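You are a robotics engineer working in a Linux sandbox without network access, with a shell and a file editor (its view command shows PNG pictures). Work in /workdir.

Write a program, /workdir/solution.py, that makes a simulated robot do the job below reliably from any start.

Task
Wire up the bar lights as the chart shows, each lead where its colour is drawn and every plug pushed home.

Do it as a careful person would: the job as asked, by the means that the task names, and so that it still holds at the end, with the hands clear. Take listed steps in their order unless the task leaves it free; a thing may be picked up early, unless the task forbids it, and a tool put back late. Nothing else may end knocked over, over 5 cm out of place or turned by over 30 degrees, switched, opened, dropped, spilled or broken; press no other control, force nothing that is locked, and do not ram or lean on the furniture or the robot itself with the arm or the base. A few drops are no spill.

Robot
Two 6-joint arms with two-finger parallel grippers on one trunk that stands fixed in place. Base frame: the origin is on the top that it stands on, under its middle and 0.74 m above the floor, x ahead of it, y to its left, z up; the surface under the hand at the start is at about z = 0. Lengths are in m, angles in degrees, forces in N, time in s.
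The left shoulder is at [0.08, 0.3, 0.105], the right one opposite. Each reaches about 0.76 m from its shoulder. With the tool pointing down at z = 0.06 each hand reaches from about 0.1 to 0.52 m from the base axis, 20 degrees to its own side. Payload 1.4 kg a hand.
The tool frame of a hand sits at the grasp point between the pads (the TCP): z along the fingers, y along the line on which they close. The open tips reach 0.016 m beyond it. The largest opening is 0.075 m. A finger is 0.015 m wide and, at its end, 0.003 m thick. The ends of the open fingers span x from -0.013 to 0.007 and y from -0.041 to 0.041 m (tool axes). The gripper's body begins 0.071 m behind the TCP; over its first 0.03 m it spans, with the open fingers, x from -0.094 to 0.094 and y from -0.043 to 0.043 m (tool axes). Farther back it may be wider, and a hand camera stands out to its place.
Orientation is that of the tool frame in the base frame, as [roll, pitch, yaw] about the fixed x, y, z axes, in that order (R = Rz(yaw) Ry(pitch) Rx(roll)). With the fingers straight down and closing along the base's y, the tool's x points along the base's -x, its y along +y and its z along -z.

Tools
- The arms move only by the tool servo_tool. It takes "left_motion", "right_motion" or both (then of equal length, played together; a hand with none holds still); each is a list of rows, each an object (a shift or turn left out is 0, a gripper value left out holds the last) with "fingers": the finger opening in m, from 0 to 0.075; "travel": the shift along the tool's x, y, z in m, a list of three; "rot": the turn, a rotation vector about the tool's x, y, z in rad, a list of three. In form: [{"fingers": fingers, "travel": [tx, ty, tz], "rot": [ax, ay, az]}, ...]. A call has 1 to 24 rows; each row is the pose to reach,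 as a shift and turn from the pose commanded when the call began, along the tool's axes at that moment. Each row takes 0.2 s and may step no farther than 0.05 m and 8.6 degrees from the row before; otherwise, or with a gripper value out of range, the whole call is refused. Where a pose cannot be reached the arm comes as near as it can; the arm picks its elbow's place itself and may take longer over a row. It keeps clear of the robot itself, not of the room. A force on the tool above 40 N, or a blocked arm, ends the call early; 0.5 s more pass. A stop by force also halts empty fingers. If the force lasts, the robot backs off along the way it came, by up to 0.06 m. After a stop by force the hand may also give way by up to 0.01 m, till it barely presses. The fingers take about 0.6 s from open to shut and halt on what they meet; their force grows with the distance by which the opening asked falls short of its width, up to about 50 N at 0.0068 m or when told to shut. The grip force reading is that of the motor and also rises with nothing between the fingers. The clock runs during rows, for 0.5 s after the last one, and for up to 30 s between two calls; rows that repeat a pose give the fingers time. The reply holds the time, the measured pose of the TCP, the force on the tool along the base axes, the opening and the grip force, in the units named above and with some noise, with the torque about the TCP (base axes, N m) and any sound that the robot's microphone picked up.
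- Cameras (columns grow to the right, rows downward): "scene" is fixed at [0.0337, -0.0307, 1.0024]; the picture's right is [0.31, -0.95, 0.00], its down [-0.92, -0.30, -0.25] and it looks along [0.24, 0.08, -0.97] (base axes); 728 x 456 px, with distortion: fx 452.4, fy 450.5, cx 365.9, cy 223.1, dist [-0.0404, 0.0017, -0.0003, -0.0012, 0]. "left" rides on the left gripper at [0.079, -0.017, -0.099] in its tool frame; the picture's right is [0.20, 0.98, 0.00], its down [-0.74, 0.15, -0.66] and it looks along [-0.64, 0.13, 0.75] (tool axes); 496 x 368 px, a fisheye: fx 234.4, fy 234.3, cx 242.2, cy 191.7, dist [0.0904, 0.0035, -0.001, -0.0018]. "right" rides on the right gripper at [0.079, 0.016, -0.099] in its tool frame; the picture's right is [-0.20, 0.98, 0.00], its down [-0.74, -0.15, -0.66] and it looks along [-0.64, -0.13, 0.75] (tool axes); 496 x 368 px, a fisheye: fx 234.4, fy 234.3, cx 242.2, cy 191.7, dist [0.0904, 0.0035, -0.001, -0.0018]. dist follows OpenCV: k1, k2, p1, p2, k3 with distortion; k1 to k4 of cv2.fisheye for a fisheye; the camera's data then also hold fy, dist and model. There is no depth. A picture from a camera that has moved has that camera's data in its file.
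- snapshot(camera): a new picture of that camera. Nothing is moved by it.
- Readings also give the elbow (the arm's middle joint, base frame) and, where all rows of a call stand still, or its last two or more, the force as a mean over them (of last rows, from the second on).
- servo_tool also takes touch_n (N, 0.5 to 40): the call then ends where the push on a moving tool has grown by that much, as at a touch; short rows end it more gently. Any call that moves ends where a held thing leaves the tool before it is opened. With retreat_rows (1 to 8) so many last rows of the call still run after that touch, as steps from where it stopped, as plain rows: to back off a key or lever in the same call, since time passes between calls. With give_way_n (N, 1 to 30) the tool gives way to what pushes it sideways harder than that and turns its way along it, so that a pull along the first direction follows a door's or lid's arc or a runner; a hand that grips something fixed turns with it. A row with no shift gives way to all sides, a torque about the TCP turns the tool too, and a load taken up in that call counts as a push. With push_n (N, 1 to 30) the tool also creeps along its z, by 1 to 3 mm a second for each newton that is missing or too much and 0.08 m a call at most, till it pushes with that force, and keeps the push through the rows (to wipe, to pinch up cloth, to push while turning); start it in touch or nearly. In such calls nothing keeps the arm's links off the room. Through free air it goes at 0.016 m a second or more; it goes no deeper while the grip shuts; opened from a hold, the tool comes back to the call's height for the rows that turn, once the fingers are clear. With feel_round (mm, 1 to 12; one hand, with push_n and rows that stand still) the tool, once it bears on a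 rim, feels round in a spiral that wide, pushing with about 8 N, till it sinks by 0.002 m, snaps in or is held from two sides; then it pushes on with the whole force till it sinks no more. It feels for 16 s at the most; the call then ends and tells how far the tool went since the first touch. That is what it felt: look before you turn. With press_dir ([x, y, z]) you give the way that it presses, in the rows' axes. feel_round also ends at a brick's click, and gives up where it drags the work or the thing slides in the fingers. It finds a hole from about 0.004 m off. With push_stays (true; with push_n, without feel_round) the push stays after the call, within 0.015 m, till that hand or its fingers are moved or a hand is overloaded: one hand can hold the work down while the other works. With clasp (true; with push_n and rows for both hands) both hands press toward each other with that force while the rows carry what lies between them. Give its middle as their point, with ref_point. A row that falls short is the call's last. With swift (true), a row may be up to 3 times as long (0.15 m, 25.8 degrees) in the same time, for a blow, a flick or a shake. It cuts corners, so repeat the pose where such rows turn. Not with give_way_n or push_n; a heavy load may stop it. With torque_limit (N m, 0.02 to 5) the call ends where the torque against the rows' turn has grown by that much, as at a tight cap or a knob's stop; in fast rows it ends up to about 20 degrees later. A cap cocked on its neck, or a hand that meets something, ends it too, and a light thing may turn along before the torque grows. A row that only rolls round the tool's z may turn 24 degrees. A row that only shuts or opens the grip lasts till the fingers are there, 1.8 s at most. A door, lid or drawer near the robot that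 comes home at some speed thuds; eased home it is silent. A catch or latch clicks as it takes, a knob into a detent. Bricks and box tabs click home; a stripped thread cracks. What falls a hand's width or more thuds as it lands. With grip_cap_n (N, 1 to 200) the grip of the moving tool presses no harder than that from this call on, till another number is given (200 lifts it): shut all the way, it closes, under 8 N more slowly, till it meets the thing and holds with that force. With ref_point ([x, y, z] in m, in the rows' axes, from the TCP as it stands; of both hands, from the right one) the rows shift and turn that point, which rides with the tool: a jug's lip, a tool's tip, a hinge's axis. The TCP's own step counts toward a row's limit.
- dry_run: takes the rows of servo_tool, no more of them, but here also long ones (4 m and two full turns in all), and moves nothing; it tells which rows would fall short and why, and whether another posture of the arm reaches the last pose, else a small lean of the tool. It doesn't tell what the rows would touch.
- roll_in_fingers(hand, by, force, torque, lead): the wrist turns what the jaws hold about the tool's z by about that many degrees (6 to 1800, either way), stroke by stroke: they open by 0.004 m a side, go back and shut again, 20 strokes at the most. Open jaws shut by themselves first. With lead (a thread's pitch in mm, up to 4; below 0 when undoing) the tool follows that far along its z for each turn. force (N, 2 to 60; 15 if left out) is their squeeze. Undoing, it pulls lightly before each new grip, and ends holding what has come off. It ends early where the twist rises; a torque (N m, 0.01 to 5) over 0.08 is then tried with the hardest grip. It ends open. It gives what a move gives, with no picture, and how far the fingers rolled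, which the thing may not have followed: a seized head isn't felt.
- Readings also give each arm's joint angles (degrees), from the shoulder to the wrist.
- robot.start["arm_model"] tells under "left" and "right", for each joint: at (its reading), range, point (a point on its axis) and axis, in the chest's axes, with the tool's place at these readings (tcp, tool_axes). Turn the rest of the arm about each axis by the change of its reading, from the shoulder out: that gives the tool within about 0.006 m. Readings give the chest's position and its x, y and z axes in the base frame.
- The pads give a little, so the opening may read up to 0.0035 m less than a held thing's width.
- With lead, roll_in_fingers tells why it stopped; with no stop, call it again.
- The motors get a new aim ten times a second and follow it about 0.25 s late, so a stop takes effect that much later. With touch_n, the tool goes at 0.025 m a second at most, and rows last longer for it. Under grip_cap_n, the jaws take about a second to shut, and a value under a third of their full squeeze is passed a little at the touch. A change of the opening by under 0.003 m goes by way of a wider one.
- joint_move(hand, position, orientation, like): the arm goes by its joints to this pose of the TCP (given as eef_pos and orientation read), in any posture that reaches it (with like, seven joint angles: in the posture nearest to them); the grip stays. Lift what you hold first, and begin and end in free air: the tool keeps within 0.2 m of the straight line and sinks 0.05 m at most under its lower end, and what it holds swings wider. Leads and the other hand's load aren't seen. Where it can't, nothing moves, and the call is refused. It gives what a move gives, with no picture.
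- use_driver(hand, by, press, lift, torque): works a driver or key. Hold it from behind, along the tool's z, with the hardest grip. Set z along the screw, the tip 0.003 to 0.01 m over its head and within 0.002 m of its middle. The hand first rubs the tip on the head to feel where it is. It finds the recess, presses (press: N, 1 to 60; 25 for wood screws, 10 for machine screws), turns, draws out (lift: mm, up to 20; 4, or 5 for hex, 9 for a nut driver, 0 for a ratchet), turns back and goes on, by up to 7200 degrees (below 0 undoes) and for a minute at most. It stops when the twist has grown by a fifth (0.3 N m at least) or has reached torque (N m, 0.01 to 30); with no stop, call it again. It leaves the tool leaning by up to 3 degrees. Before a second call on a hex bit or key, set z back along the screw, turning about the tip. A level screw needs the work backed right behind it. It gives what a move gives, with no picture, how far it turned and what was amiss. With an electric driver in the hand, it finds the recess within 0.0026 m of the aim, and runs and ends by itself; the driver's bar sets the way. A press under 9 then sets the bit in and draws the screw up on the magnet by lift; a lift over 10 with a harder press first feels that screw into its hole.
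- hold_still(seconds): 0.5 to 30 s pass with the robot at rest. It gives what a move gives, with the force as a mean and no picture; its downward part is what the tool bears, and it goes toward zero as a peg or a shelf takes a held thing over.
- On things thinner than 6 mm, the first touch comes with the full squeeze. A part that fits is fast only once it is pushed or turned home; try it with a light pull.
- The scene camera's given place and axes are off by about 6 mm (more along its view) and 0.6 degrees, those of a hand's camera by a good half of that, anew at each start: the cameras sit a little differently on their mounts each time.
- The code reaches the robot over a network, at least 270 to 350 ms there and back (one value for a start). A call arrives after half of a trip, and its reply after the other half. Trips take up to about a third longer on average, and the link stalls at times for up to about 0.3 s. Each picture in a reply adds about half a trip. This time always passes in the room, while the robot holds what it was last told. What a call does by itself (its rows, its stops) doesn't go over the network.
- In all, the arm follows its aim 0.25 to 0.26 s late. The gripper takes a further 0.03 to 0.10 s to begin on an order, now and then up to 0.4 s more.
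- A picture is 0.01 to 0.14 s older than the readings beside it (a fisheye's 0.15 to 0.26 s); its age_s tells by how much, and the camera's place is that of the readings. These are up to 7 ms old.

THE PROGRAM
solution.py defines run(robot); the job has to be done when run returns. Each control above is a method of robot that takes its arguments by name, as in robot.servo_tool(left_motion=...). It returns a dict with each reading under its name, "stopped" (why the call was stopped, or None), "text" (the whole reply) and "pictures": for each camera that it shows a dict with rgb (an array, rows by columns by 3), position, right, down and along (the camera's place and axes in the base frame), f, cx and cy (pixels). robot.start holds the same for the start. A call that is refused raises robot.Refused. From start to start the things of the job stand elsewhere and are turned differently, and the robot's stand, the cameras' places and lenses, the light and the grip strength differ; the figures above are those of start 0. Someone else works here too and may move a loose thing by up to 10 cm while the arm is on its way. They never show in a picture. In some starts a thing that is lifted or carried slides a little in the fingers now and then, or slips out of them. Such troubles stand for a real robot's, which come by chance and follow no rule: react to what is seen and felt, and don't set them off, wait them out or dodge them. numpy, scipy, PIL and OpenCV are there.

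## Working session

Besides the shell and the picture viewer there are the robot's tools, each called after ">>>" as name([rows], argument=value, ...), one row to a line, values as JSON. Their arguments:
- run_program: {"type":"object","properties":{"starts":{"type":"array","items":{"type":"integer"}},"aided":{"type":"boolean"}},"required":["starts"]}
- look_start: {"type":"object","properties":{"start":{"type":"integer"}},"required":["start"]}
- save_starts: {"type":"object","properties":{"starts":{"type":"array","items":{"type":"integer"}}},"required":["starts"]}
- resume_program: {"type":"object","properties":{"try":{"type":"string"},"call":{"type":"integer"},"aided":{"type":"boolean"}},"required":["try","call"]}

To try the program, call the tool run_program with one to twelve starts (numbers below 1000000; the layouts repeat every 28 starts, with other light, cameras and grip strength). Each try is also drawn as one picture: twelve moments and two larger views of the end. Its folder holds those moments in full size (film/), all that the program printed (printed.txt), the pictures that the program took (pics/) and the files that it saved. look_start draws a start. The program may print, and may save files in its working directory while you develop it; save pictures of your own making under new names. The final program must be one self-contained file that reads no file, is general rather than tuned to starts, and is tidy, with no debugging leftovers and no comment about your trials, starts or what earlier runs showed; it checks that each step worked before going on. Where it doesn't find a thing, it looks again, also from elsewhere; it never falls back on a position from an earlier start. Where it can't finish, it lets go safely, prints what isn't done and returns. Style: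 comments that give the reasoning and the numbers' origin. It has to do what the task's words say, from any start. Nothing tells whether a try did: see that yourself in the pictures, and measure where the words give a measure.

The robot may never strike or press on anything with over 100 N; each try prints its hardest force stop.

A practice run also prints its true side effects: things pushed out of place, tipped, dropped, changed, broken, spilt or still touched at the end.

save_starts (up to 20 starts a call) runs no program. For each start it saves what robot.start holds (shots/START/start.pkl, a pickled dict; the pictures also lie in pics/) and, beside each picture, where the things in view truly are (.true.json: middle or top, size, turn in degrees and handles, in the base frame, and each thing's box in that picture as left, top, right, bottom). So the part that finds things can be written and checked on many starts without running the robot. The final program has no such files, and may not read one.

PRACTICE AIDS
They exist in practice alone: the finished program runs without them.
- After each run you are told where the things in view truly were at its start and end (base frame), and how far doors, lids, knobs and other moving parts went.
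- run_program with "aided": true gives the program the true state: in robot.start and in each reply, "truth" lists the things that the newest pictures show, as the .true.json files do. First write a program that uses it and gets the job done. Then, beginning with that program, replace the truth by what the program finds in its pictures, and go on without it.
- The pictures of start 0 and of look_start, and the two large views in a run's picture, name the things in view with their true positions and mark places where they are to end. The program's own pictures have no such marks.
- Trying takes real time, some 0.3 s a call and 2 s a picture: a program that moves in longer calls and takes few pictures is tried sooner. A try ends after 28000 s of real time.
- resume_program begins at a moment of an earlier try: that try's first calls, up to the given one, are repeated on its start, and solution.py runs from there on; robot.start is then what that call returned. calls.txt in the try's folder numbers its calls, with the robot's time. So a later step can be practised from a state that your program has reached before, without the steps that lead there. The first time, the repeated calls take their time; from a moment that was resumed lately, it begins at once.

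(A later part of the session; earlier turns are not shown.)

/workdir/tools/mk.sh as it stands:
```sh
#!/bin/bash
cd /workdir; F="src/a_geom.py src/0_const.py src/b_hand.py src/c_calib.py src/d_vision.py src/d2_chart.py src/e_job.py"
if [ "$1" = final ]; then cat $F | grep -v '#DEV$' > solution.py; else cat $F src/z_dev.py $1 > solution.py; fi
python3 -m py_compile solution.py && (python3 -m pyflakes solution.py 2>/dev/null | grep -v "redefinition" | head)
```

```bash
cd /workdir; grep -v loose runs/018_start7/log.txt | cut -c1-150 | head -24; cat runs/018_start7/printed.txt; tools/mk.sh
```

```text
survey 0.9 [[450.0, 390.0, 40.0], [451.0, 275.0, 39.0], [451.0, 158.0, 39.0], [451.0, 106.0, 39.0], [451.0, 54.0, 39.0], [451.0, 2.0, 39.0], [450.0, -
  [view 0 l look c=212] [ 417.1 -115.2  107.3]
      ** resync left
      ** resync right
  [view 1 r look c=217] [ 430.  -151.5  116.9]
   standing out yellow 0.47 3.541 [0.5 2.2 0. ] 0.4
   inspect socket 7 from the left (yellow) 0.004 True
== push again socket 7 from the left (yellow) 0.004
  shut    t=399.8 c=221 p=[ 420.5 -126.6   47.8] lag=[-0.5 -0.3 -1.4] F=[-0.2 -0.7  2.2] gap=0.0114
      ** call 222 403.0 ['heard: snap']
    push 17 [-1.8  0.4  1.7] [-1.1  0.   0.5] True [ 0.1   -0.951 -0.126]
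  [view 2 r look c=226] [ 421.4 -127.9  104.1]
   standing out yellow 0.48 -0.36 [2.4 0.4 0. ] 0.2
** IN socket 7 from the left (yellow) True
== search red [0.451 0.39  0.04 ]
Traceback (most recent call last):
  File "solution.py", line 1890, in run
    try: job.look(job.working); job.wire_up()
                                ~~~~~~~~~~~^^
  File "solution.py", line 1803, in wire_up
    if not self.step():
           ~~~~~~~~~^^
  File "solution.py", line 1791, in step
    self.search(min(unseen, key=lambda s: s.tries))
```

>>> run_program(starts=[4,10,11,19,6,12], aided=true)

```text
start 4: the program ran to its end; ended at 466 s after 284 calls; force stops 0; side effects: none; picture: runs/019_start4/film.png
truly, at the start (base frame, m): red lead middle [0.306, -0.095, 0.004]; red plug middle [0.267, 0.051, 0.007], turned 114.0 degrees; red plug middle [0.313, 0.054, 0.007], turned 61.0 degrees; green lead middle [0.235, 0.362, 0.002]; green plug middle [0.261, 0.208, 0.007], turned -175.0 degrees; green plug middle [0.305, 0.223, 0.007], turned 23.0 degrees; yellow lead middle [0.395, 0.247, 0.002]; yellow plug middle [0.369, 0.105, 0.007], turned 149.0 degrees; yellow plug middle [0.413, 0.091, 0.007], turned 111.0 degrees; blue lead middle [0.357, -0.162, 0.002]; blue plug middle [0.275, -0.032, 0.007], turned -162.0 degrees; blue plug middle [0.317, -0.013, 0.007], turned 31.0 degrees; wiring chart middle [0.673, 0.029, 0.133], turned -88.0 degrees
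truly, at the end (base frame, m): red lead middle [0.298, 0.208, 0.015]; red plug middle [0.435, 0.34, 0.039], turned -35.0 degrees; red plug middle [0.435, 0.108, 0.039], turned -45.0 degrees; green lead middle [0.292, 0.162, 0.015]; green plug middle [0.437, 0.056, 0.039], turned -146.0 degrees; green plug middle [0.438, 0.225, 0.04], turned 99.0 degrees; yellow lead middle [0.343, -0.169, 0.023]; yellow plug middle [0.435, -0.176, 0.039], turned 97.0 degrees; yellow plug middle [0.435, -0.049, 0.04], turned 97.0 degrees; blue lead middle [0.337, -0.152, 0.021]; blue plug middle [0.435, 0.004, 0.039], turned 63.0 degrees; blue plug middle [0.436, -0.3, 0.04], turned 92.0 degrees; rinser star middle [0.28, -0.86, 0.008], turned -78.0 degrees

start 10: the program ran to its end; ended at 656 s after 407 calls; force stops 0; side effects: none; picture: runs/019_start10/film.png
truly, at the start (base frame, m): red lead middle [0.306, -0.213, 0.002]; red plug middle [0.313, -0.059, 0.007], turned 158.0 degrees; red plug middle [0.359, -0.069, 0.007], turned 169.0 degrees; green lead middle [0.225, 0.233, 0.002]; green plug middle [0.175, 0.097, 0.007], turned -179.0 degrees; green plug middle [0.223, 0.067, 0.007], turned -6.0 degrees; yellow lead middle [0.29, 0.205, 0.004]; yellow plug middle [0.351, 0.067, 0.006], turned -149.0 degrees; yellow plug middle [0.394, 0.088, 0.006], turned -149.0 degrees; blue lead middle [0.359, -0.262, 0.004]; blue plug middle [0.241, -0.152, 0.007], turned 16.0 degrees; blue plug middle [0.28, -0.144, 0.007], turned -44.0 degrees; wiring chart middle [0.687, -0.045, 0.133], turned -89.0 degrees
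truly, at the end (base frame, m): red lead middle [0.298, 0.157, 0.014]; red plug middle [0.436, 0.29, 0.039], turned -85.0 degrees; red plug middle [0.436, 0.058, 0.039], turned 72.0 degrees; green lead middle [0.296, 0.123, 0.015]; green plug middle [0.438, 0.006, 0.039], turned -121.0 degrees; green plug middle [0.437, 0.175, 0.04], turned 100.0 degrees; yellow lead middle [0.295, -0.157, 0.014]; yellow plug middle [0.435, -0.098, 0.039], turned -125.0 degrees; yellow plug middle [0.435, -0.225, 0.039], turned 93.0 degrees; blue lead middle [0.277, -0.273, 0.011]; blue plug middle [0.436, -0.35, 0.039], turned -76.0 degrees; blue plug middle [0.34, -0.111, 0.008], turned -72.0 degrees
Trying again: the plug isn't where it was.
Trying again: the plug isn't where it was.
Trying again: the plug isn't where it was.
Trying again: the plug isn't where it was.
Trying again: the plug isn't where it was.
Trying again: the plug isn't where it was.
Trying again: the plug isn't where it was.
Trying again: the plug isn't where it was.
Trying again: the plug isn't where it was.
Not done: socket 5 from the left (blue) has no plug pushed home.

start 11: the program ran to its end; ended at 750 s after 485 calls; force stops 0; side effects: none; picture: runs/019_start11/film.png
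truly, at the start (base frame, m): red lead middle [0.39, -0.145, 0.003]; red plug middle [0.335, -0.005, 0.007], turned -125.0 degrees; red plug middle [0.376, 0.01, 0.007], turned -178.0 degrees; green lead middle [0.274, 0.304, 0.002]; green plug middle [0.208, 0.163, 0.007], turned 151.0 degrees; green plug middle [0.252, 0.15, 0.007], turned -12.0 degrees; yellow lead middle [0.398, 0.344, 0.002]; yellow plug middle [0.378, 0.22, 0.007], turned 113.0 degrees; yellow plug middle [0.413, 0.191, 0.007], turned 127.0 degrees; blue lead middle [0.34, -0.073, 0.004]; blue plug middle [0.24, 0.044, 0.007], turned 33.0 degrees; blue plug middle [0.279, 0.068, 0.007], turned 33.0 degrees; wiring chart middle [0.685, 0.142, 0.133], turned -91.0 degrees
truly, at the end (base frame, m): red lead middle [0.364, -0.05, 0.017]; red plug middle [0.436, 0.158, 0.04], turned -75.0 degrees; red plug middle [0.257, -0.146, 0.007], turned -118.0 degrees; green lead middle [0.29, 0.195, 0.015]; green plug middle [0.438, 0.106, 0.04], turned -92.0 degrees; green plug middle [0.438, 0.275, 0.04], turned -98.0 degrees; yellow lead middle [0.367, -0.017, 0.023]; yellow plug middle [0.436, 0.002, 0.04], turned 95.0 degrees; yellow plug middle [0.436, -0.125, 0.041], turned 89.0 degrees; blue lead middle [0.323, -0.102, 0.015]; blue plug middle [0.435, 0.054, 0.039], turned 75.0 degrees; blue plug middle [0.436, -0.25, 0.04], turned -13.0 degrees; rinser star middle [0.28, -0.81, 0.008], turned -78.0 degrees
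Trying again: the plug isn't where it was.
Trying again: the plug isn't where it was.
Trying again: the arm was stopped on its way.
Trying again: the arm was stopped on its way.
Trying again: the arm was stopped on its way.
Trying again: the arm was stopped on its way.
Trying again: the arm was stopped on its way.
Trying again: the arm was stopped on its way.
Trying again: the arm was stopped on its way.
Trying again: the arm was stopped on its way.
Trying again: the arm was stopped on its way.
Trying again: the arm was stopped on its way.
Trying again: the arm was stopped on its way.
Trying again: the arm was stopped on its way.
Trying again: the arm was stopped on its way.
Trying again: the arm was stopped on its way.
Trying again: the arm was stopped on its way.
Trying again: the arm was stopped on its way.
Trying again: the arm was stopped on its way.
Not done: socket 1 from the left (red) has no plug pushed home.

start 19: the program ran to its end; ended at 566 s after 325 calls; force stops 0; side effects: none; picture: runs/019_start19/film.png
truly, at the start (base frame, m): red lead middle [0.377, -0.197, 0.002]; red plug middle [0.354, -0.053, 0.007], turned 167.0 degrees; red plug middle [0.399, -0.042, 0.007], turned 77.0 degrees; green lead middle [0.245, 0.182, 0.002]; green plug middle [0.285, 0.031, 0.007], turned -169.0 degrees; green plug middle [0.328, 0.049, 0.007], turned 28.0 degrees; yellow lead middle [0.37, 0.302, 0.002]; yellow plug middle [0.401, 0.172, 0.007], turned 171.0 degrees; yellow plug middle [0.42, 0.156, 0.007], turned -20.0 degrees; blue lead middle [0.183, -0.137, 0.002]; wiring chart middle [0.69, 0.011, 0.133], turned -89.0 degrees
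truly, at the end (base frame, m): red lead middle [0.313, 0.221, 0.015]; red plug middle [0.435, 0.108, 0.039], turned 57.0 degrees; red plug middle [0.435, 0.34, 0.039], turned 83.0 degrees; green lead middle [0.304, 0.15, 0.015]; green plug middle [0.438, 0.225, 0.04], turned -97.0 degrees; green plug middle [0.438, 0.056, 0.04], turned 121.0 degrees; yellow lead middle [0.311, -0.123, 0.013]; yellow plug middle [0.435, -0.048, 0.039], turned -139.0 degrees; yellow plug middle [0.436, -0.175, 0.04], turned -91.0 degrees; blue lead middle [0.307, -0.148, 0.015]; blue plug middle [0.435, 0.004, 0.039], turned 64.0 degrees; blue plug middle [0.435, -0.3, 0.039], turned 8.0 degrees; rinser star middle [0.28, -0.86, 0.008], turned -78.0 degrees

start 6: the program ran to its end; ended at 569 s after 346 calls; force stops 0; side effects: none; picture: runs/019_start6/film.png
truly, at the start (base frame, m): red lead middle [0.251, -0.083, 0.006]; red plug middle [0.312, 0.056, 0.007], turned -30.0 degrees; red plug middle [0.35, 0.03, 0.007], turned -31.0 degrees; green lead middle [0.282, 0.157, 0.002]; green plug middle [0.207, 0.019, 0.007], turned -17.0 degrees; green plug middle [0.252, 0.006, 0.007], turned -17.0 degrees; yellow lead middle [0.352, 0.31, 0.002]; yellow plug middle [0.377, 0.158, 0.007], turned 10.0 degrees; yellow plug middle [0.399, 0.169, 0.007], turned 35.0 degrees; blue lead middle [0.277, -0.219, 0.002]; blue plug middle [0.188, -0.093, 0.007], turned 175.0 degrees; blue plug middle [0.23, -0.073, 0.007], turned 41.0 degrees; wiring chart middle [0.686, 0.041, 0.133], turned -90.0 degrees
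truly, at the end (base frame, m): red lead middle [0.294, 0.219, 0.016]; red plug middle [0.435, 0.34, 0.039], turned -81.0 degrees; red plug middle [0.435, 0.108, 0.039], turned -46.0 degrees; green lead middle [0.29, 0.144, 0.015]; green plug middle [0.438, 0.056, 0.04], turned -98.0 degrees; green plug middle [0.438, 0.225, 0.04], turned 95.0 degrees; yellow lead middle [0.293, -0.14, 0.014]; yellow plug middle [0.435, -0.176, 0.04], turned 96.0 degrees; yellow plug middle [0.435, -0.048, 0.039], turned -147.0 degrees; blue lead middle [0.352, -0.154, 0.025]; blue plug middle [0.435, 0.004, 0.039], turned -68.0 degrees; blue plug middle [0.436, -0.3, 0.04], turned -88.0 degrees; rinser star middle [0.28, -0.86, 0.008], turned -78.0 degrees
Trying again: the plug isn't where it was.
Trying again: the arm was stopped on its way.
Trying again: the arm was stopped on its way.

start 12: the program ran to its end; ended at 679 s after 402 calls; force stops 0; side effects: none; picture: runs/019_start12/film.png
truly, at the start (base frame, m): red lead middle [0.284, -0.136, 0.002]; red plug middle [0.282, 0.018, 0.007], turned 97.0 degrees; red plug middle [0.328, 0.011, 0.007], turned 41.0 degrees; green lead middle [0.335, 0.359, 0.004]; green plug middle [0.257, 0.221, 0.007], turned -128.0 degrees; green plug middle [0.302, 0.209, 0.007], turned 170.0 degrees; yellow lead middle [0.322, 0.264, 0.002]; yellow plug middle [0.362, 0.113, 0.007], turned 70.0 degrees; yellow plug middle [0.403, 0.139, 0.007], turned 17.0 degrees; blue lead middle [0.305, -0.299, 0.004]; blue plug middle [0.234, -0.164, 0.007], turned -77.0 degrees; blue plug middle [0.272, -0.149, 0.007], turned -108.0 degrees; wiring chart middle [0.675, 0.018, 0.133], turned -88.0 degrees
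truly, at the end (base frame, m): red lead middle [0.314, 0.19, 0.014]; red plug middle [0.435, 0.34, 0.039], turned -34.0 degrees; red plug middle [0.435, 0.108, 0.039], turned -51.0 degrees; green lead middle [0.3, 0.144, 0.022]; green plug middle [0.438, 0.056, 0.039], turned 83.0 degrees; green plug middle [0.437, 0.225, 0.04], turned -84.0 degrees; yellow lead middle [0.297, -0.074, 0.013]; yellow plug middle [0.435, -0.175, 0.039], turned -148.0 degrees; yellow plug middle [0.435, -0.047, 0.039], turned 102.0 degrees; blue lead middle [0.388, -0.168, 0.015]; blue plug middle [0.435, -0.3, 0.039], turned 84.0 degrees; blue plug middle [0.436, 0.004, 0.04], turned -90.0 degrees; rinser star middle [0.28, -0.86, 0.008], turned -78.0 degrees
Trying again: the plug slipped out of the fingers.
Trying again: the plug isn't where it was.
```

```bash
cd /workdir; ls runs | tail -20; wc -l src/*; cat tools/ev.sh; df -h . | tail -1
```

```text
016_start9
017_start10
017_start11
017_start12
017_start19
017_start2
017_start22
017_start3
017_start4
017_start5
017_start6
017_start7
017_start8
018_start7
019_start10
019_start11
019_start12
019_start19
019_start4
019_start6
    29 src/0_const.py
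   161 src/a_geom.py
   245 src/b_hand.py
   132 src/c_calib.py
    28 src/d2_chart.py
   455 src/d_vision.py
   778 src/e_job.py
    15 src/t_res.py
    36 src/z_dev.py
  1879 total
#!/bin/bash
# short event view of a log
grep -E "pop|^==|^\*\* IN|^!!|grip|spot|held |6N|push |pulled|stopped|reach|END|crossed \[np.True_, np.True_|hold |view.* low" /workdir/runs/$1/log.txt | sed 's/np\.//g; s/ from the left//; s/the commanded pose is now the measured one//; s/  */ /g' | awk '/grip/{g=$0;next} /view/{v=$2;next} /hold /{print g " v" v " |" $0; next} /spot/{s=$0;next} {if(s!="")print s; s=""; print}' | cut -c1-${2:-135}
/dev/vda        252G  2.7G   79G   4% /
```

```bash
cd /workdir; cat src/e_job.py | head -520
```

```text
# ------------------------------------------------------------------ grips

class Grip:
    """One way to take a plug from the table. `at` is where the pads' middle comes along the lead,
    and `skew` how far the hand's heading is off the lead's there (180: back to front)."""

    def __init__(self, plug, at, lean, roll, skew, gap):
        self.style = at, lean, roll, skew, gap
        self.by_cable, self.cable = at < BOOT_END, plug.cable.path
        self.plug = plug = plug.hanging_from(at) if self.by_cable else plug
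        self.gap, self.heading = gap, plug.heading + skew
        self.R = attitude(self.heading, lean - plug.dip * (abs(skew) < 90), roll)
        self.ahead = along_heading(self.heading)
        self.up = np.cross(self.ahead, self.R[:, 1])
        self.corner = plug.centre + at * plug.axis - PAD_AHEAD * self.ahead
        # The pressed fingertips meet the table at a good half of the height that the cameras give.
        self.table = 0.6 * plug.floor

    def pose(self, height, gap=None):
        """The tool's pose with the lower fingertip at `height` over the table."""
        spread = (self.gap if gap is None else gap) / 2 + 0.003
        lowest = self.corner[2] - self.table - spread * abs(self.R[2, 1])
        return self.corner + self.up * (height - lowest) / self.up[2] - self.R @ FINGERTIP, self.R

    def crowding(self, cables):
        """The share of the place under and between the fingers that other cables take."""
        outer = self.gap / 2 + 0.005
        swept = (self.corner + np.linspace(-0.004, 0.013, 8)[:, None, None] * self.ahead
                 + np.linspace(-outer, outer, 17)[:, None] * np.cross(Z, self.ahead))
        if not self.by_cable:
            return cables.at(swept).mean()
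        meant = distance(swept[..., None, :2], self.cable[:, :2]).min(-1) < 0.007
        return np.where(meant, cables.at(swept, self.plug.colour), cables.at(swept)).mean()


def grip_styles():
    """All ways to grip, the best first, with their costs. Only the plain ones leave the plug so that
    it can go straight into a socket; after the others it has to be laid down again, which costs 1."""
    styles = []
    for at, lean, roll, skew, gap in itertools.product(
            (GRIP_AT, GRIP_AT - 0.003, 0.002, 0.008, *CABLE_AT), (LEAN, 20, 6), (0, 12, -12, 24, -24, 36, -36),
            (0, 18, -18, 180, 162, 198), (0.03, 0.021)):
        plain = BOOT_END < at <= GRIP_AT and lean == LEAN and abs(roll) <= 12 and abs(skew) < 90
        cost = ((not plain) + (roll / 40) ** 2 + 0.4 * (skew % 180 != 0) + 0.4 * (skew > 90)
                + 0.15 * (gap < 0.03) + 0.15 * (at != GRIP_AT) + (0.4 - 5 * at) * (at < BOOT_END)
                + 0.002 * abs(lean - 20) * (not plain))
        styles.append((cost, plain, (at, lean, roll, skew, gap)))
    return sorted(styles, key=lambda style: style[0])


def plain_hold(colour):
    """A plug in tool axes as the plain grip leaves it."""
    R = attitude(0, LEAN)
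    return Plug(colour, FINGERTIP + R.T @ [PAD_AHEAD - GRIP_AT, 0, BODY_RADIUS], R.T @ X)


def levelled(held, heading, roll=0.0):
    """Tool axes in which the held plug lies level and points along `heading`."""
    axis = held.axis
    if axis[0] > 0:                                              # gripped back to front
        axis, heading = -axis, heading + 180
    lean = np.degrees(np.arctan2(axis[2], -axis[0]))
    R = attitude(heading, lean, roll)
    return turn(np.cross(R @ axis, along_heading(heading))) @ R


# ------------------------------------------------------------------ the job

# Where each hand looks from, as (x, y, z, heading, lean, roll) for the left one; the right one
# mirrors it. They span the arm's working postures, so that every joint's offset shows.
SURVEY = ((0.36, 0.30, 0.16, 0, 30, 0), (0.42, 0.08, 0.20, -10, 75, 0), (0.33, 0.05, 0.16, 0, 35, 0),
          (0.40, 0.00, 0.13, 0, 30, -15), (0.38, -0.07, 0.10, 0, 30, -20), (0.30, 0.05, 0.14, -60, 15, 0),
          (0.22, 0.08, 0.13, 0, 0, 0), (0.33, 0.17, 0.13, 0, 0, 0), (0.38, 0.30, 0.10, 0, 30, 0))
# These look down on all of the table that the arm reaches, along and across.
SEARCH = ((0.39, 0.05, 0.12, 0, 12, -10), (0.26, 0.05, 0.13, 0, 0, 0), (0.24, 0.25, 0.13, 0, 0, 0),
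          (0.40, 0.27, 0.12, 0, 5, 0), (0.33, 0.42, 0.13, 20, 5, 0), (0.34, 0.16, 0.12, -90, 10, 0),
          (0.20, 0.08, 0.12, -100, 5, 0), (0.37, 0.00, 0.12, -80, 15, 0))
PARKED = (0.24, 0.47, 0.16, 40, 10, 0)
HOVER = 0.06                             # lifts a carried plug over those that are in their sockets
OVERHEAD = 0.115                         # keeps the fingers over the lamps' bulbs
LOOSE = 0.004                            # the hand cameras judge a plug's depth to about 2 mm
TRIES = 18                               # grips and searches for each socket


class Setback(Exception):
    """A step didn't work out; its plug is then looked for and tried again."""


class Socket:
    def __init__(self, number, place, colour):
        self.number, self.place, self.colour = number, place, colour
        self.filled = False              # whether a plug is in it
        self.home = False                # whether that plug is known to be all the way in
        self.tries = 0

    def __str__(self):
        return f'socket {self.number + 1} from the left ({self.colour})'


class Job:
    def __init__(self, robot):
        self.robot = robot
        self.hands = [Hand(robot, 'left'), Hand(robot, 'right')]
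        self.working = None              # the hand that isn't parked
        self.sockets, self.devices, self.front_x = [], [], np.inf
        self.views = []                  # the latest pictures, the newest first
        self.moves = 0                   # how often leads have been handled
        self.loose = []                  # plugs believed to lie on the table
        self.last_seen = {}              # for each colour, where one of its plugs last lay
        self.missed = set()              # colours searched for in vain since the last plug went in
        self.failed = []                 # grips that didn't work, as (where, style)
        self.laid = []                   # plugs as they were laid down
        self.styles = grip_styles()

    # ---------------------------------------------------------- getting about

    def solids(self):
        """The devices and the chart behind them, the arms' feet and the scene camera's mast, and the
        plugs in place with the start of their cables."""
        posts = [hand.chain.points[0] for hand in self.hands] + [0.1 * Z]
        return (self.devices + [(post - [0.06, 0.06, 0.2], post + [0.06, 0.06, 0.2]) for post in posts]
                + [(s.place - [0.06, 0.007, 0.012], s.place + [0, 0.007, 0.007]) for s in self.sockets if s.filled])

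    def travel(self, hand, p, R, gap=None):
        """Take a hand somewhere, well above whatever lies on the table, with the other one parked."""
        if self.working not in (None, hand):
            self.park(self.working)
        self.working = hand
        for near_enough in (0, 0.03):
            arrived = hand.travel(p, R, self.solids() + [slab(0.04)], gap)
            self.check_hold(hand)
            if arrived or distance(hand.pose[0], p) < near_enough:
                return
        raise Setback('the arm was stopped on its way')

    def go_to(self, hand, x, y, z, heading, lean, roll):
        self.travel(hand, np.array([x, y * hand.side, z]),
                    attitude(heading * hand.side, lean, roll * hand.side), WIDE)

    def park(self, hand):
        self.go_to(hand, *PARKED)
        self.working = None

    @staticmethod
    def check_hold(hand):
        if hand.held and not hand.holding:
            raise Setback('the plug slipped out of the fingers')
        if hand.held and hand.popped:
            raise Setback('a plug was pulled out of its socket')

    def let_go(self, hand):
        """Open the fingers and rise, having first lowered anything that they hold onto the table."""
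        p, R = hand.pose
        if hand.holding:
            p = p - np.clip(p[0] - self.front_x + 0.15, 0, 0.12) * X      # clear of the sockets' cables
            lowest = (p + hand.points(hand.gap) @ R.T)[:, 2].min()
            hand.move((p, R), (p - max(lowest - 0.002, 0) * Z, R), step=0.012)
        self.moves += hand.held is not None
        hand.held = None
        hand.fingers(max(hand.gap, 0.024))
        p, R = hand.pose
        rise = 0.07 - (p + R @ FINGERTIP)[2]
        if rise > 0.005:
            hand.move((p + rise * unit(Z - R[:, 1] * R[2, 1]), R))

    # ---------------------------------------------------------- looking

    def survey(self):
        """Calibrate both arms, and find the sockets, their colours on the chart, and the plugs."""
        views = [hand.adopt(View(self.robot.start['pictures'][hand.name])) for hand in self.hands]
        for shift in ([0, 0, 0], [-0.03, 0.04, 0.01], [0.01, 0.08, 0.02]):
            for hand in self.hands:
                for pose in SURVEY:
                    self.go_to(hand, *np.add(pose[:3], shift), *pose[3:])
                    views.append(hand.look())
                    keep(views[-1], 'survey') #DEV
            explained = calibrate(self.hands, views)
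            places = find_sockets(views) if explained > 0.6 else None
            ahead = [view for view in views if view.tool_R[0, 2] > 0.85]
            colours = read_chart(ahead, places[:, 0].mean()) if places is not None else None
            note('survey', explained, places if places is None else (places * 1000).round().tolist(), colours) #DEV
            if colours:
                break
            views = views[-2 * len(SURVEY):]
        else:
            raise Setback("the sockets and the chart couldn't be made out")
        self.lay_out(places, colours)
        for view in views:
            if view.tool_R[2, 2] < -0.8:
                self.notice(view)

    def lay_out(self, places, colours):
        """Note the sockets, and boxes round the devices that they belong to."""
        # The devices stand in one line, which is better known than each socket's own depth.
        self.front_x, _, level = np.median(places, axis=0)
        places[np.abs(places[:, 0] - self.front_x) < 0.005, 0] = self.front_x
        places[:, 2] = (places[:, 2] + level) / 2
        self.sockets = [Socket(*each) for each in zip(range(8), places, colours)]
        for first, last, left, right, crown in DEVICES:
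            x, _, z = places[first:last + 1].mean(0)
            low = np.array([x, places[last, 1] - right, -0.1])
            high = np.array([x + 0.12, places[first, 1] + left, z + ABOVE_SOCKET])
            self.devices += [(low, high)] + [(low + 0.012 * X, high + crown * Z)] * (crown > 0)
        self.devices.append((np.array([self.front_x + 0.11, -1, -0.1]), np.array([2, 1, 0.3])))
        for socket in self.sockets:
            if not self.serving(socket):
                socket.tries = TRIES

    def look(self, hand):
        view = hand.look()
        keep(view, 'look') #DEV
        self.notice(view)
        return view

    def trust(self, plug):
        """Near sightings count for more than far ones, and less once leads have been handled since."""
        return plug.score - distance(plug.centre, plug.view.p) - 0.1 * min(self.moves - plug.view.moves, 2)

    def notice(self, view):
        """Bring what is known of the loose plugs up to date with a view."""
        view.moves, view.plugs = self.moves, []
        self.views = [view] + self.views[:15]
        for colour in {s.colour for s in self.sockets if not s.filled}:
            # A plug in a socket or in the fingers looks like one on the table behind it.
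            decoys = [s.place - BODY_LENGTH / 2 * X for s in self.sockets if s.filled and s.colour == colour]
            if view.held and view.held.colour == colour:
                decoys.append(view.tool_p + view.tool_R @ view.held.centre)
            seen = [plug for plug in plugs_on_table(view, colour, self.front_x)
                    if clearance(np.linspace(plug.centre, view.p, 40), self.devices) > 0
                    and all(np.linalg.norm(np.cross(unit(plug.centre - view.p), decoy - view.p)) > 0.016
                            for decoy in decoys)]
            view.plugs += seen
            for old in [plug for plug in self.loose if plug.colour == colour]:
                again = nearest(seen, old.centre, 0.025)
                score, shown = plug_scores(view, colour, old.centre[None], old.axis[None])
                if again and self.trust(old) > self.trust(again) and score[0] > 0.3:
                    seen.remove(again)
                elif again or (distance(old.centre, view.p) < 0.3 and shown[0] > 0.95 and score[0] < 0.2):
                    self.forget(old)
            self.loose += seen
        note('   loose', *[f'{p.colour[0]}({p.centre[0]*1000:.0f},{p.centre[1]*1000:.0f},{p.heading:.0f}|{self.trust(p):.2f})' for p in self.loose]) #DEV

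    def forget(self, plug):
        self.last_seen[plug.colour] = plug.centre
        self.loose = [other for other in self.loose
                      if other.colour != plug.colour or distance(other.centre, plug.centre) > 0.01]

    def empty_sockets(self, colour):
        return [s for s in self.sockets if s.colour == colour and not s.filled]

    def loose_plugs(self, colour):
        """The likeliest plugs of a colour, no more than it has empty sockets."""
        plugs = sorted((p for p in self.loose if p.colour == colour), key=self.trust, reverse=True)
        return plugs[:len(self.empty_sockets(colour))]

    def search(self, socket):
        """Look over the table until a plug for this socket shows: first about where one last lay, and
        each time from slightly different places."""
        socket.tries += 1
        near = self.last_seen.get(socket.colour, socket.place)
        shift = 0.025 * along_heading(137 * socket.tries)
        note('== search', socket.colour, near) #DEV
        for hand in sorted(self.hands, key=lambda hand: -hand.side * near[1]):
            for pose in sorted(SEARCH, key=lambda pose: distance(np.array(pose[:3]) * [1, hand.side, 0], near)):
                self.go_to(hand, *(pose[:3] + shift), *pose[3:])
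                self.look(hand)
                if self.loose_plugs(socket.colour):
                    return
        self.missed.add(socket.colour)

    def look_again(self, hand, plug, reach):
        """The plug as a new picture shows it within `reach` of where it was, or None."""
        return nearest([p for p in self.look(hand).plugs if p.colour == plug.colour], plug.centre, reach)

    def look_down_on(self, hand, plug, place, headings):
        """Look for a plug from right above a place, where cables in the air hide the least of the table."""
        bearing = heading_of(place - hand.chain.points[0])
        for lean, way in itertools.product((3, 12, 22, 35), (*headings, bearing, bearing + 70, bearing - 70)):
            # This puts the place about 20 degrees inside the picture's steepest edge.
            p = place * [1, 1, 0] + (0.018 - 0.002 * lean) * along_heading(way) + OVERHEAD * Z
            p[0], R = min(p[0], self.front_x - 0.01), attitude(way, lean)
            if hand.reach(p, R) is not None and clearance(p + hand.points(WIDE) @ R.T, self.solids()) > 0.003:
                self.travel(hand, p, R, WIDE)
                break
        seen = self.look_again(hand, plug, 0.15)
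        if seen is None or distance(seen.centre, plug.centre) > 0.025:
            self.forget(plug)
        if seen is None:
            raise Setback("the plug isn't where it was")
        return seen

    def look_along(self, hand, plug):
        """Look at a plug from above with the picture's width along its cable, so that much of that shows."""
        path = plug.cable.path
        back = unit(path[min(len(path) - 1, 20)] - plug.centre)
        place = plug.centre + 0.06 * back
        return self.look_down_on(hand, plug, place, sorted(
            heading_of(back) + np.array([90, -90]), key=lambda heading: abs(hand.swing(place, heading))))

    # ---------------------------------------------------------- picking up and laying down

    def way_in(self, hand, socket, held):
        """The tool's axes in which this hand can push that plug into a socket, or None. Rolling the
        hand about the plug brings sockets on the far side within reach, with the elbow well bent."""
        for roll in (0, 10, 20, 30):
            R = levelled(held, 0, -roll * hand.side)
            p = socket.place - R @ held.front
            if (held.axis[0] < 0 and distance(held.centre, FINGERTIP) < 0.025
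                    and hand.reach(p, R, 5.0, 52.0) is not None
                    and clearance(p + hand.points(0.014, False) @ R.T, self.devices + [slab(0.005)]) > 0.001):
                return R
        return None

    def serving(self, socket):
        """The hands that can bring a plug to this socket, the nearer one first."""
        return [hand for hand in sorted(self.hands, key=lambda hand: -hand.side * socket.place[1])
                if self.way_in(hand, socket, plain_hold(socket.colour)) is not None]

    def cables_round(self, plug):
        known = np.array([plug.centre, *plug.cable.path])
        return Clutter(self.views, known.min(0) - 0.045, known.max(0) + 0.045, 0.0015, plug)

    def choose_grip(self, plug, socket, hands, before=None):
        """The cost, hand and grip that take a plug most safely, if possible so as to serve its socket;
        no grip if none fits. The grip chosen `before` is kept unless another is clearly better."""
        serving, solids, cables = self.serving(socket) if socket else [], self.solids(), self.cables_round(plug)
        # Pulling a plug out from under a strand is worth a detour, unless that has been done already.
        hooking = 2.5 / (1 + 0.5 * sum(laid.colour == plug.colour and distance(laid.centre, plug.centre) < 0.1
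                                       for laid in self.laid))
        best = np.inf, min(hands, key=lambda hand: distance(hand.chain.points[0], plug.centre)), None
        for cost, plain, style in self.styles:
            if cost >= best[0]:
                break
            if style[0] < BOOT_END and plug.hanging_from(style[0]) is None:
                continue
            grip = Grip(plug, *style)
            cost += sum(0.4 + 0.6 * (style == tried) for where, tried in self.failed
                        if distance(where, plug.centre) < 0.015 and tried[0] == style[0])
            cost += 18 * grip.crowding(cables) + hooking * plug.covered_behind(style[0])
            cost += 0.2 * (before is not None and style[3] != before.style[3])
            if cost >= best[0]:
                continue
            stages = [(grip.pose(height), gap) for height, gap in
                      ((0, grip.gap), (0.02, grip.gap), (0.04, grip.gap), (HOVER, grip.gap + 0.016))]
            for hand in hands:
                total = (cost + (plain and hand not in serving) + 0.5 * max(-plug.centre[1] * hand.side, 0)
                         + (0.3 if before else 0.1) * (hand is not self.working))
                if total >= best[0] or abs(hand.swing(grip.corner, grip.heading)) > 135:
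                    continue
                room = min(clearance(p + hand.points(gap) @ R.T, solids) for (p, R), gap in stages)
                total += 150 * max(0.007 - room, 0)
                if room > 0.001 and total < best[0] and all(hand.reach(*stages[k][0]) is not None for k in (0, -1)):
                    best = total, hand, grip
        note('  grip', best[1].name, best[2] and np.round(best[2].style, 3).tolist(), round(best[0], 2), 'trace', len(plug.cable.path), 'cov', (plug.cable.covered * 1000).round().astype(int)[::3].tolist(), 'dip', round(plug.dip)) #DEV
        return best

    def size_up(self, plug, socket):
        """Look at a plug from above and choose how to take it. Returns it as seen, the hand and the grip."""
        _, hand, grip = self.choose_grip(plug, socket, self.hands)
        for hands in (self.hands, self.hands, None):
            above, looked = self.look_down_on(hand, plug, plug.centre, [grip.heading] if grip else []), hand
            cost, hand, grip = self.choose_grip(above, socket, hands or [hand], grip)
            if cost > 2.2:                                       # its cable may offer a clearer place
                with contextlib.suppress(Setback):
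                    above = self.look_along(looked, above)
                cost, hand, grip = self.choose_grip(above, socket, hands or [hand], grip)
            moved, plug = distance(above.centre, plug.centre), above
            if hand is looked and moved < 0.04:
                break
        if grip is None:
            self.forget(plug)
            raise Setback('no hand can get at the plug')
        return plug, hand, grip

    def pick_up(self, plug, socket):
        """Take a loose plug, judging it and the grip afresh as the hand comes nearer.
        Returns the hand that holds it, and the plug as it lay."""
        above, hand, grip = self.size_up(plug, socket)
        plug = above
        for last in (False, True):
            p, R = grip.pose(HOVER)
            self.travel(hand, p, R, grip.gap + 0.016)
            plug = seen_closer(self.look(hand), plug, above) or plug     # a cable in the air may hide it
            if last:
                break
            grip = self.choose_grip(plug, socket, [hand], grip)[2] or grip
            if distance(grip.pose(HOVER)[0], p) < 0.02 and angle_between(grip.R, R) < 14:
                break
        grip, cables = Grip(plug, *grip.style), self.cables_round(plug)
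        self.failed.append((plug.centre, grip.style))            # struck out again once the grip has worked
        hand.move(grip.pose(0.045), grip.pose(0.016), gap=grip.gap)
        show(hand, 'low') #DEV
        lag = grip.pose(0.016)[0] - hand.pose[0]
        if not grip.by_cable:
            low = hand.look()
            keep(low, 'low') #DEV
            grip = Grip(seen_closer(low, plug, above) or plug, *grip.style)
            if is_gone(low, grip.plug):
                raise Setback('the plug has moved')
        self.forget(plug)
        self.moves += 1
        self.close_on(hand, grip, lag)

        # The plug lies on the table, and so does the lower fingertip unless a cable is under it.
        p, R = hand.pose
        table = np.clip((p + R @ FINGERTIP)[2] - 0.0095 * abs(R[2, 1]), grip.table - 0.003, grip.table + 0.002)
        centre = grip.plug.centre + (table - grip.plug.floor) * Z
        hand.held = Plug(plug.colour, R.T @ (centre - p) * [1, 0, 1], unit(R.T @ grip.plug.axis * [1, 0, 1]))
        hand.held_gap = hand.gap
        note('   hold', (hand.held.centre - plain_hold('red').centre) @ attitude(0, LEAN).T * 1000, np.degrees(np.arctan2(hand.held.axis[2], -hand.held.axis[0])), 'table', table * 1000, 'gap', hand.gap * 1000) #DEV
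        self.lift(hand, grip, cables)
        self.failed.pop()
        return hand, grip.plug

    def close_on(self, hand, grip, lag):
        """Set the fingertips lightly on the table, so that the pads reach below the plug's middle,
        and shut them. `lag` is how far the hand trails its aim."""
        p, R = grip.pose(0.0)
        hand.press([(p + lag, R, 0 * Z), (p + lag, R, -2 * Z)], grip.corner, 0.007)
        show(hand, 'down') #DEV
        note('   tip', (hand.pose[0] + hand.pose[1] @ FINGERTIP) * 1000, 'off', (hand.pose[0] - p) * 1000) #DEV
        if (hand.pose[0] - p)[2] > 0.007:
            raise Setback('the fingers landed on something')
        # The pads give, so a body of 13 mm reads as 11 to 12, and a cable of 4 mm as 1 to 4.
        width, least, most = (0.004, 0.0008, 0.0055) if grip.by_cable else (0.013, 0.009, 0.0135)
        if grip.style[2]:                                        # rolled, the lower finger rises as it shuts
            hand.press([(grip.pose(0.0, width)[0] + lag, R, -2 * Z)], grip.corner, gap=width + 0.003)
        hand.fingers(0.0)
        show(hand, 'shut') #DEV
        if not least < hand.gap < most:
            raise Setback("the fingers didn't close on the plug alone")

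    def lift(self, hand, grip, cables):
        """Raise a gripped plug, having first drawn it out from under anything that its pin would hook."""
        (p, R), plug, at = hand.pose, grip.plug, grip.style[0]
        ahead = np.arange(at, BODY_LENGTH / 2 + PIN_LENGTH[plug.colour], 0.001)[:, None] * plug.axis
        crossed = [cables.at(plug.centre + ahead + side * np.cross(Z, plug.axis)).max() > 0.5
                   for side in (-0.011, 0.011)]
        # Held by its cable the plug droops, and has to go higher for a strand on it to slide off.
        drawn, rise, path = p, (HOVER - 0.4 * at * grip.by_cable) * grip.up, []
        if all(crossed) or grip.by_cable:
            for back in np.arange(0.01, 0.041 - 0.4 * at * grip.by_cable, 0.01):
                there = p - back * plug.axis + 0.003 * Z
                if (clearance(there + hand.points(hand.gap, False) @ R.T, self.solids()) < 0.003
                        or hand.reach(there + rise, R) is None):
                    break
                drawn, path = there, [(there, R)]
        note('   crossed', crossed, distance(drawn, p)) #DEV
        hand.move(*path, (drawn + rise, R), step=0.015)
        show(hand, 'lifted') #DEV
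        self.check_hold(hand)

    def choose_spot(self, hand, lay, socket, snagged, before=None):
        """A bare place near where the held plug `lay`, from which a hand that serves the socket can
        take it with the plain grip. Returns the plug as it will lie there, and the tool's pose."""
        held, takers, solids = hand.held, self.serving(socket), self.solids()
        x, y, heading = (a.ravel() for a in np.meshgrid(
            self.front_x - np.arange(0.12, 0.25, 0.02), np.arange(-0.32, 0.33, 0.02), np.arange(-135.0, 136, 15)))
        centres = np.c_[x, y, np.full(len(x), BODY_RADIUS)]
        # Once it is let go, the springy cable turns the plug nearly halfway back to how it lay.
        rest = heading + 0.4 * wrap(lay.heading - heading)
        axes = along_heading((heading + rest) / 2)
        along, across = (a.reshape(-1, 1) for a in np.meshgrid(np.arange(-0.032, 0.033, 0.004),
                                                               np.arange(-0.024, 0.025, 0.006)))
        area = centres[:, None] + along * axes[:, None] + across * np.cross(Z, axes)[:, None]
        cables = Clutter(self.views, centres.min(0) - 0.05, centres.max(0) + 0.05, 0.003)
        # A hand turns by up to 118 degrees from its arm's bearing, and grips well within 0.5 m.
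        awkward = [0.01 * np.maximum(np.abs(taker.swing(centres, rest)) - 85, 0)
                   + 5 * np.maximum(distance(centres, taker.chain.points[0]) - 0.46, 0) for taker in takers]
        costs = (distance(centres, lay.centre) + 0.5 * distance(centres, socket.place) + np.min(awkward, axis=0)
                 + 0.0007 * np.abs(wrap(lay.heading - heading)) + 0.0005 * np.abs(rest)
                 + 5 * cables.at(area, held.colour).mean(1))
        if before:
            costs += 0.08 * ((distance(centres, before.centre) > 0.025) | (np.abs(wrap(rest - before.heading)) > 5))
        for other in self.loose:
            costs += distance(centres, other.centre) < 0.055
        for earlier in self.laid:                                # what didn't help there may do so elsewhere
            costs += 0.15 * (earlier.colour == held.colour) * (distance(centres, earlier.centre) < 0.05)
        if snagged:                                              # just far enough to get out from under it
            costs += 5 * np.abs(distance(centres, lay.centre) - 0.06) + 0.003 * np.abs(wrap(lay.heading - heading))
        for colour, length in ((held.colour, 0.4), (snagged, 0.52)):     # a lead is 0.55 m long
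            costs += 2 * (sum(distance(centres, s.place) for s in self.sockets
                              if s.filled and s.colour == colour) > length)
        feasible = np.abs(hand.swing(centres, heading + 180 * (held.axis[0] > 0))) < 115
        for k in np.flatnonzero(feasible)[np.argsort(costs[feasible])]:
            R = levelled(held, heading[k])
            p = centres[k] - R @ held.centre
            p[2] = max(p[2], -(R @ FINGERTIP)[2])
            if (all(hand.reach(p + height * Z, R) is not None for height in (0, HOVER))
                    and clearance(p + hand.points(0.03) @ R.T, solids) > 0.008):
                note('  spot', centres[k], heading[k], rest[k], round(costs[k], 2)) #DEV
                return Plug(held.colour, centres[k], along_heading(rest[k]), 0.7, self.views[0]), p, R
        raise Setback('no place to lay the plug down')

    def lay_down(self, hand, lay, socket, snagged):
        """Put the held plug on a bare spot. Returns it as it then lies."""
        spot, p, R = self.choose_spot(hand, lay, socket, snagged)
        self.travel(hand, p + HOVER * Z, R)
        self.look(hand)
        spot, p, R = self.choose_spot(hand, lay, socket, snagged, spot)
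        self.travel(hand, p + HOVER * Z, R)
        hand.move((p + 0.015 * Z, R), (p - 0.001 * Z, R), step=0.012)
        show(hand, 'laid') #DEV
        reach = 0.04 + distance(hand.held.centre, FINGERTIP)     # held by its cable, a plug dangles
        hand.held = None
        self.moves += 1
        self.laid.append(spot)
        hand.fingers(0.03)
        hand.move((p + HOVER * Z, R), gap=0.045)
        plug = self.look_again(hand, spot, reach)
        if plug is None:
            self.loose.append(spot)
        return plug or spot

    # ---------------------------------------------------------- plugging in

    def line_up(self, hand, socket):
        """Hold the plug beside and above its socket, where the camera sees both past the fingers, and
        measure both there, so that what is left of the arm's errors cancels. Returns the socket's
```

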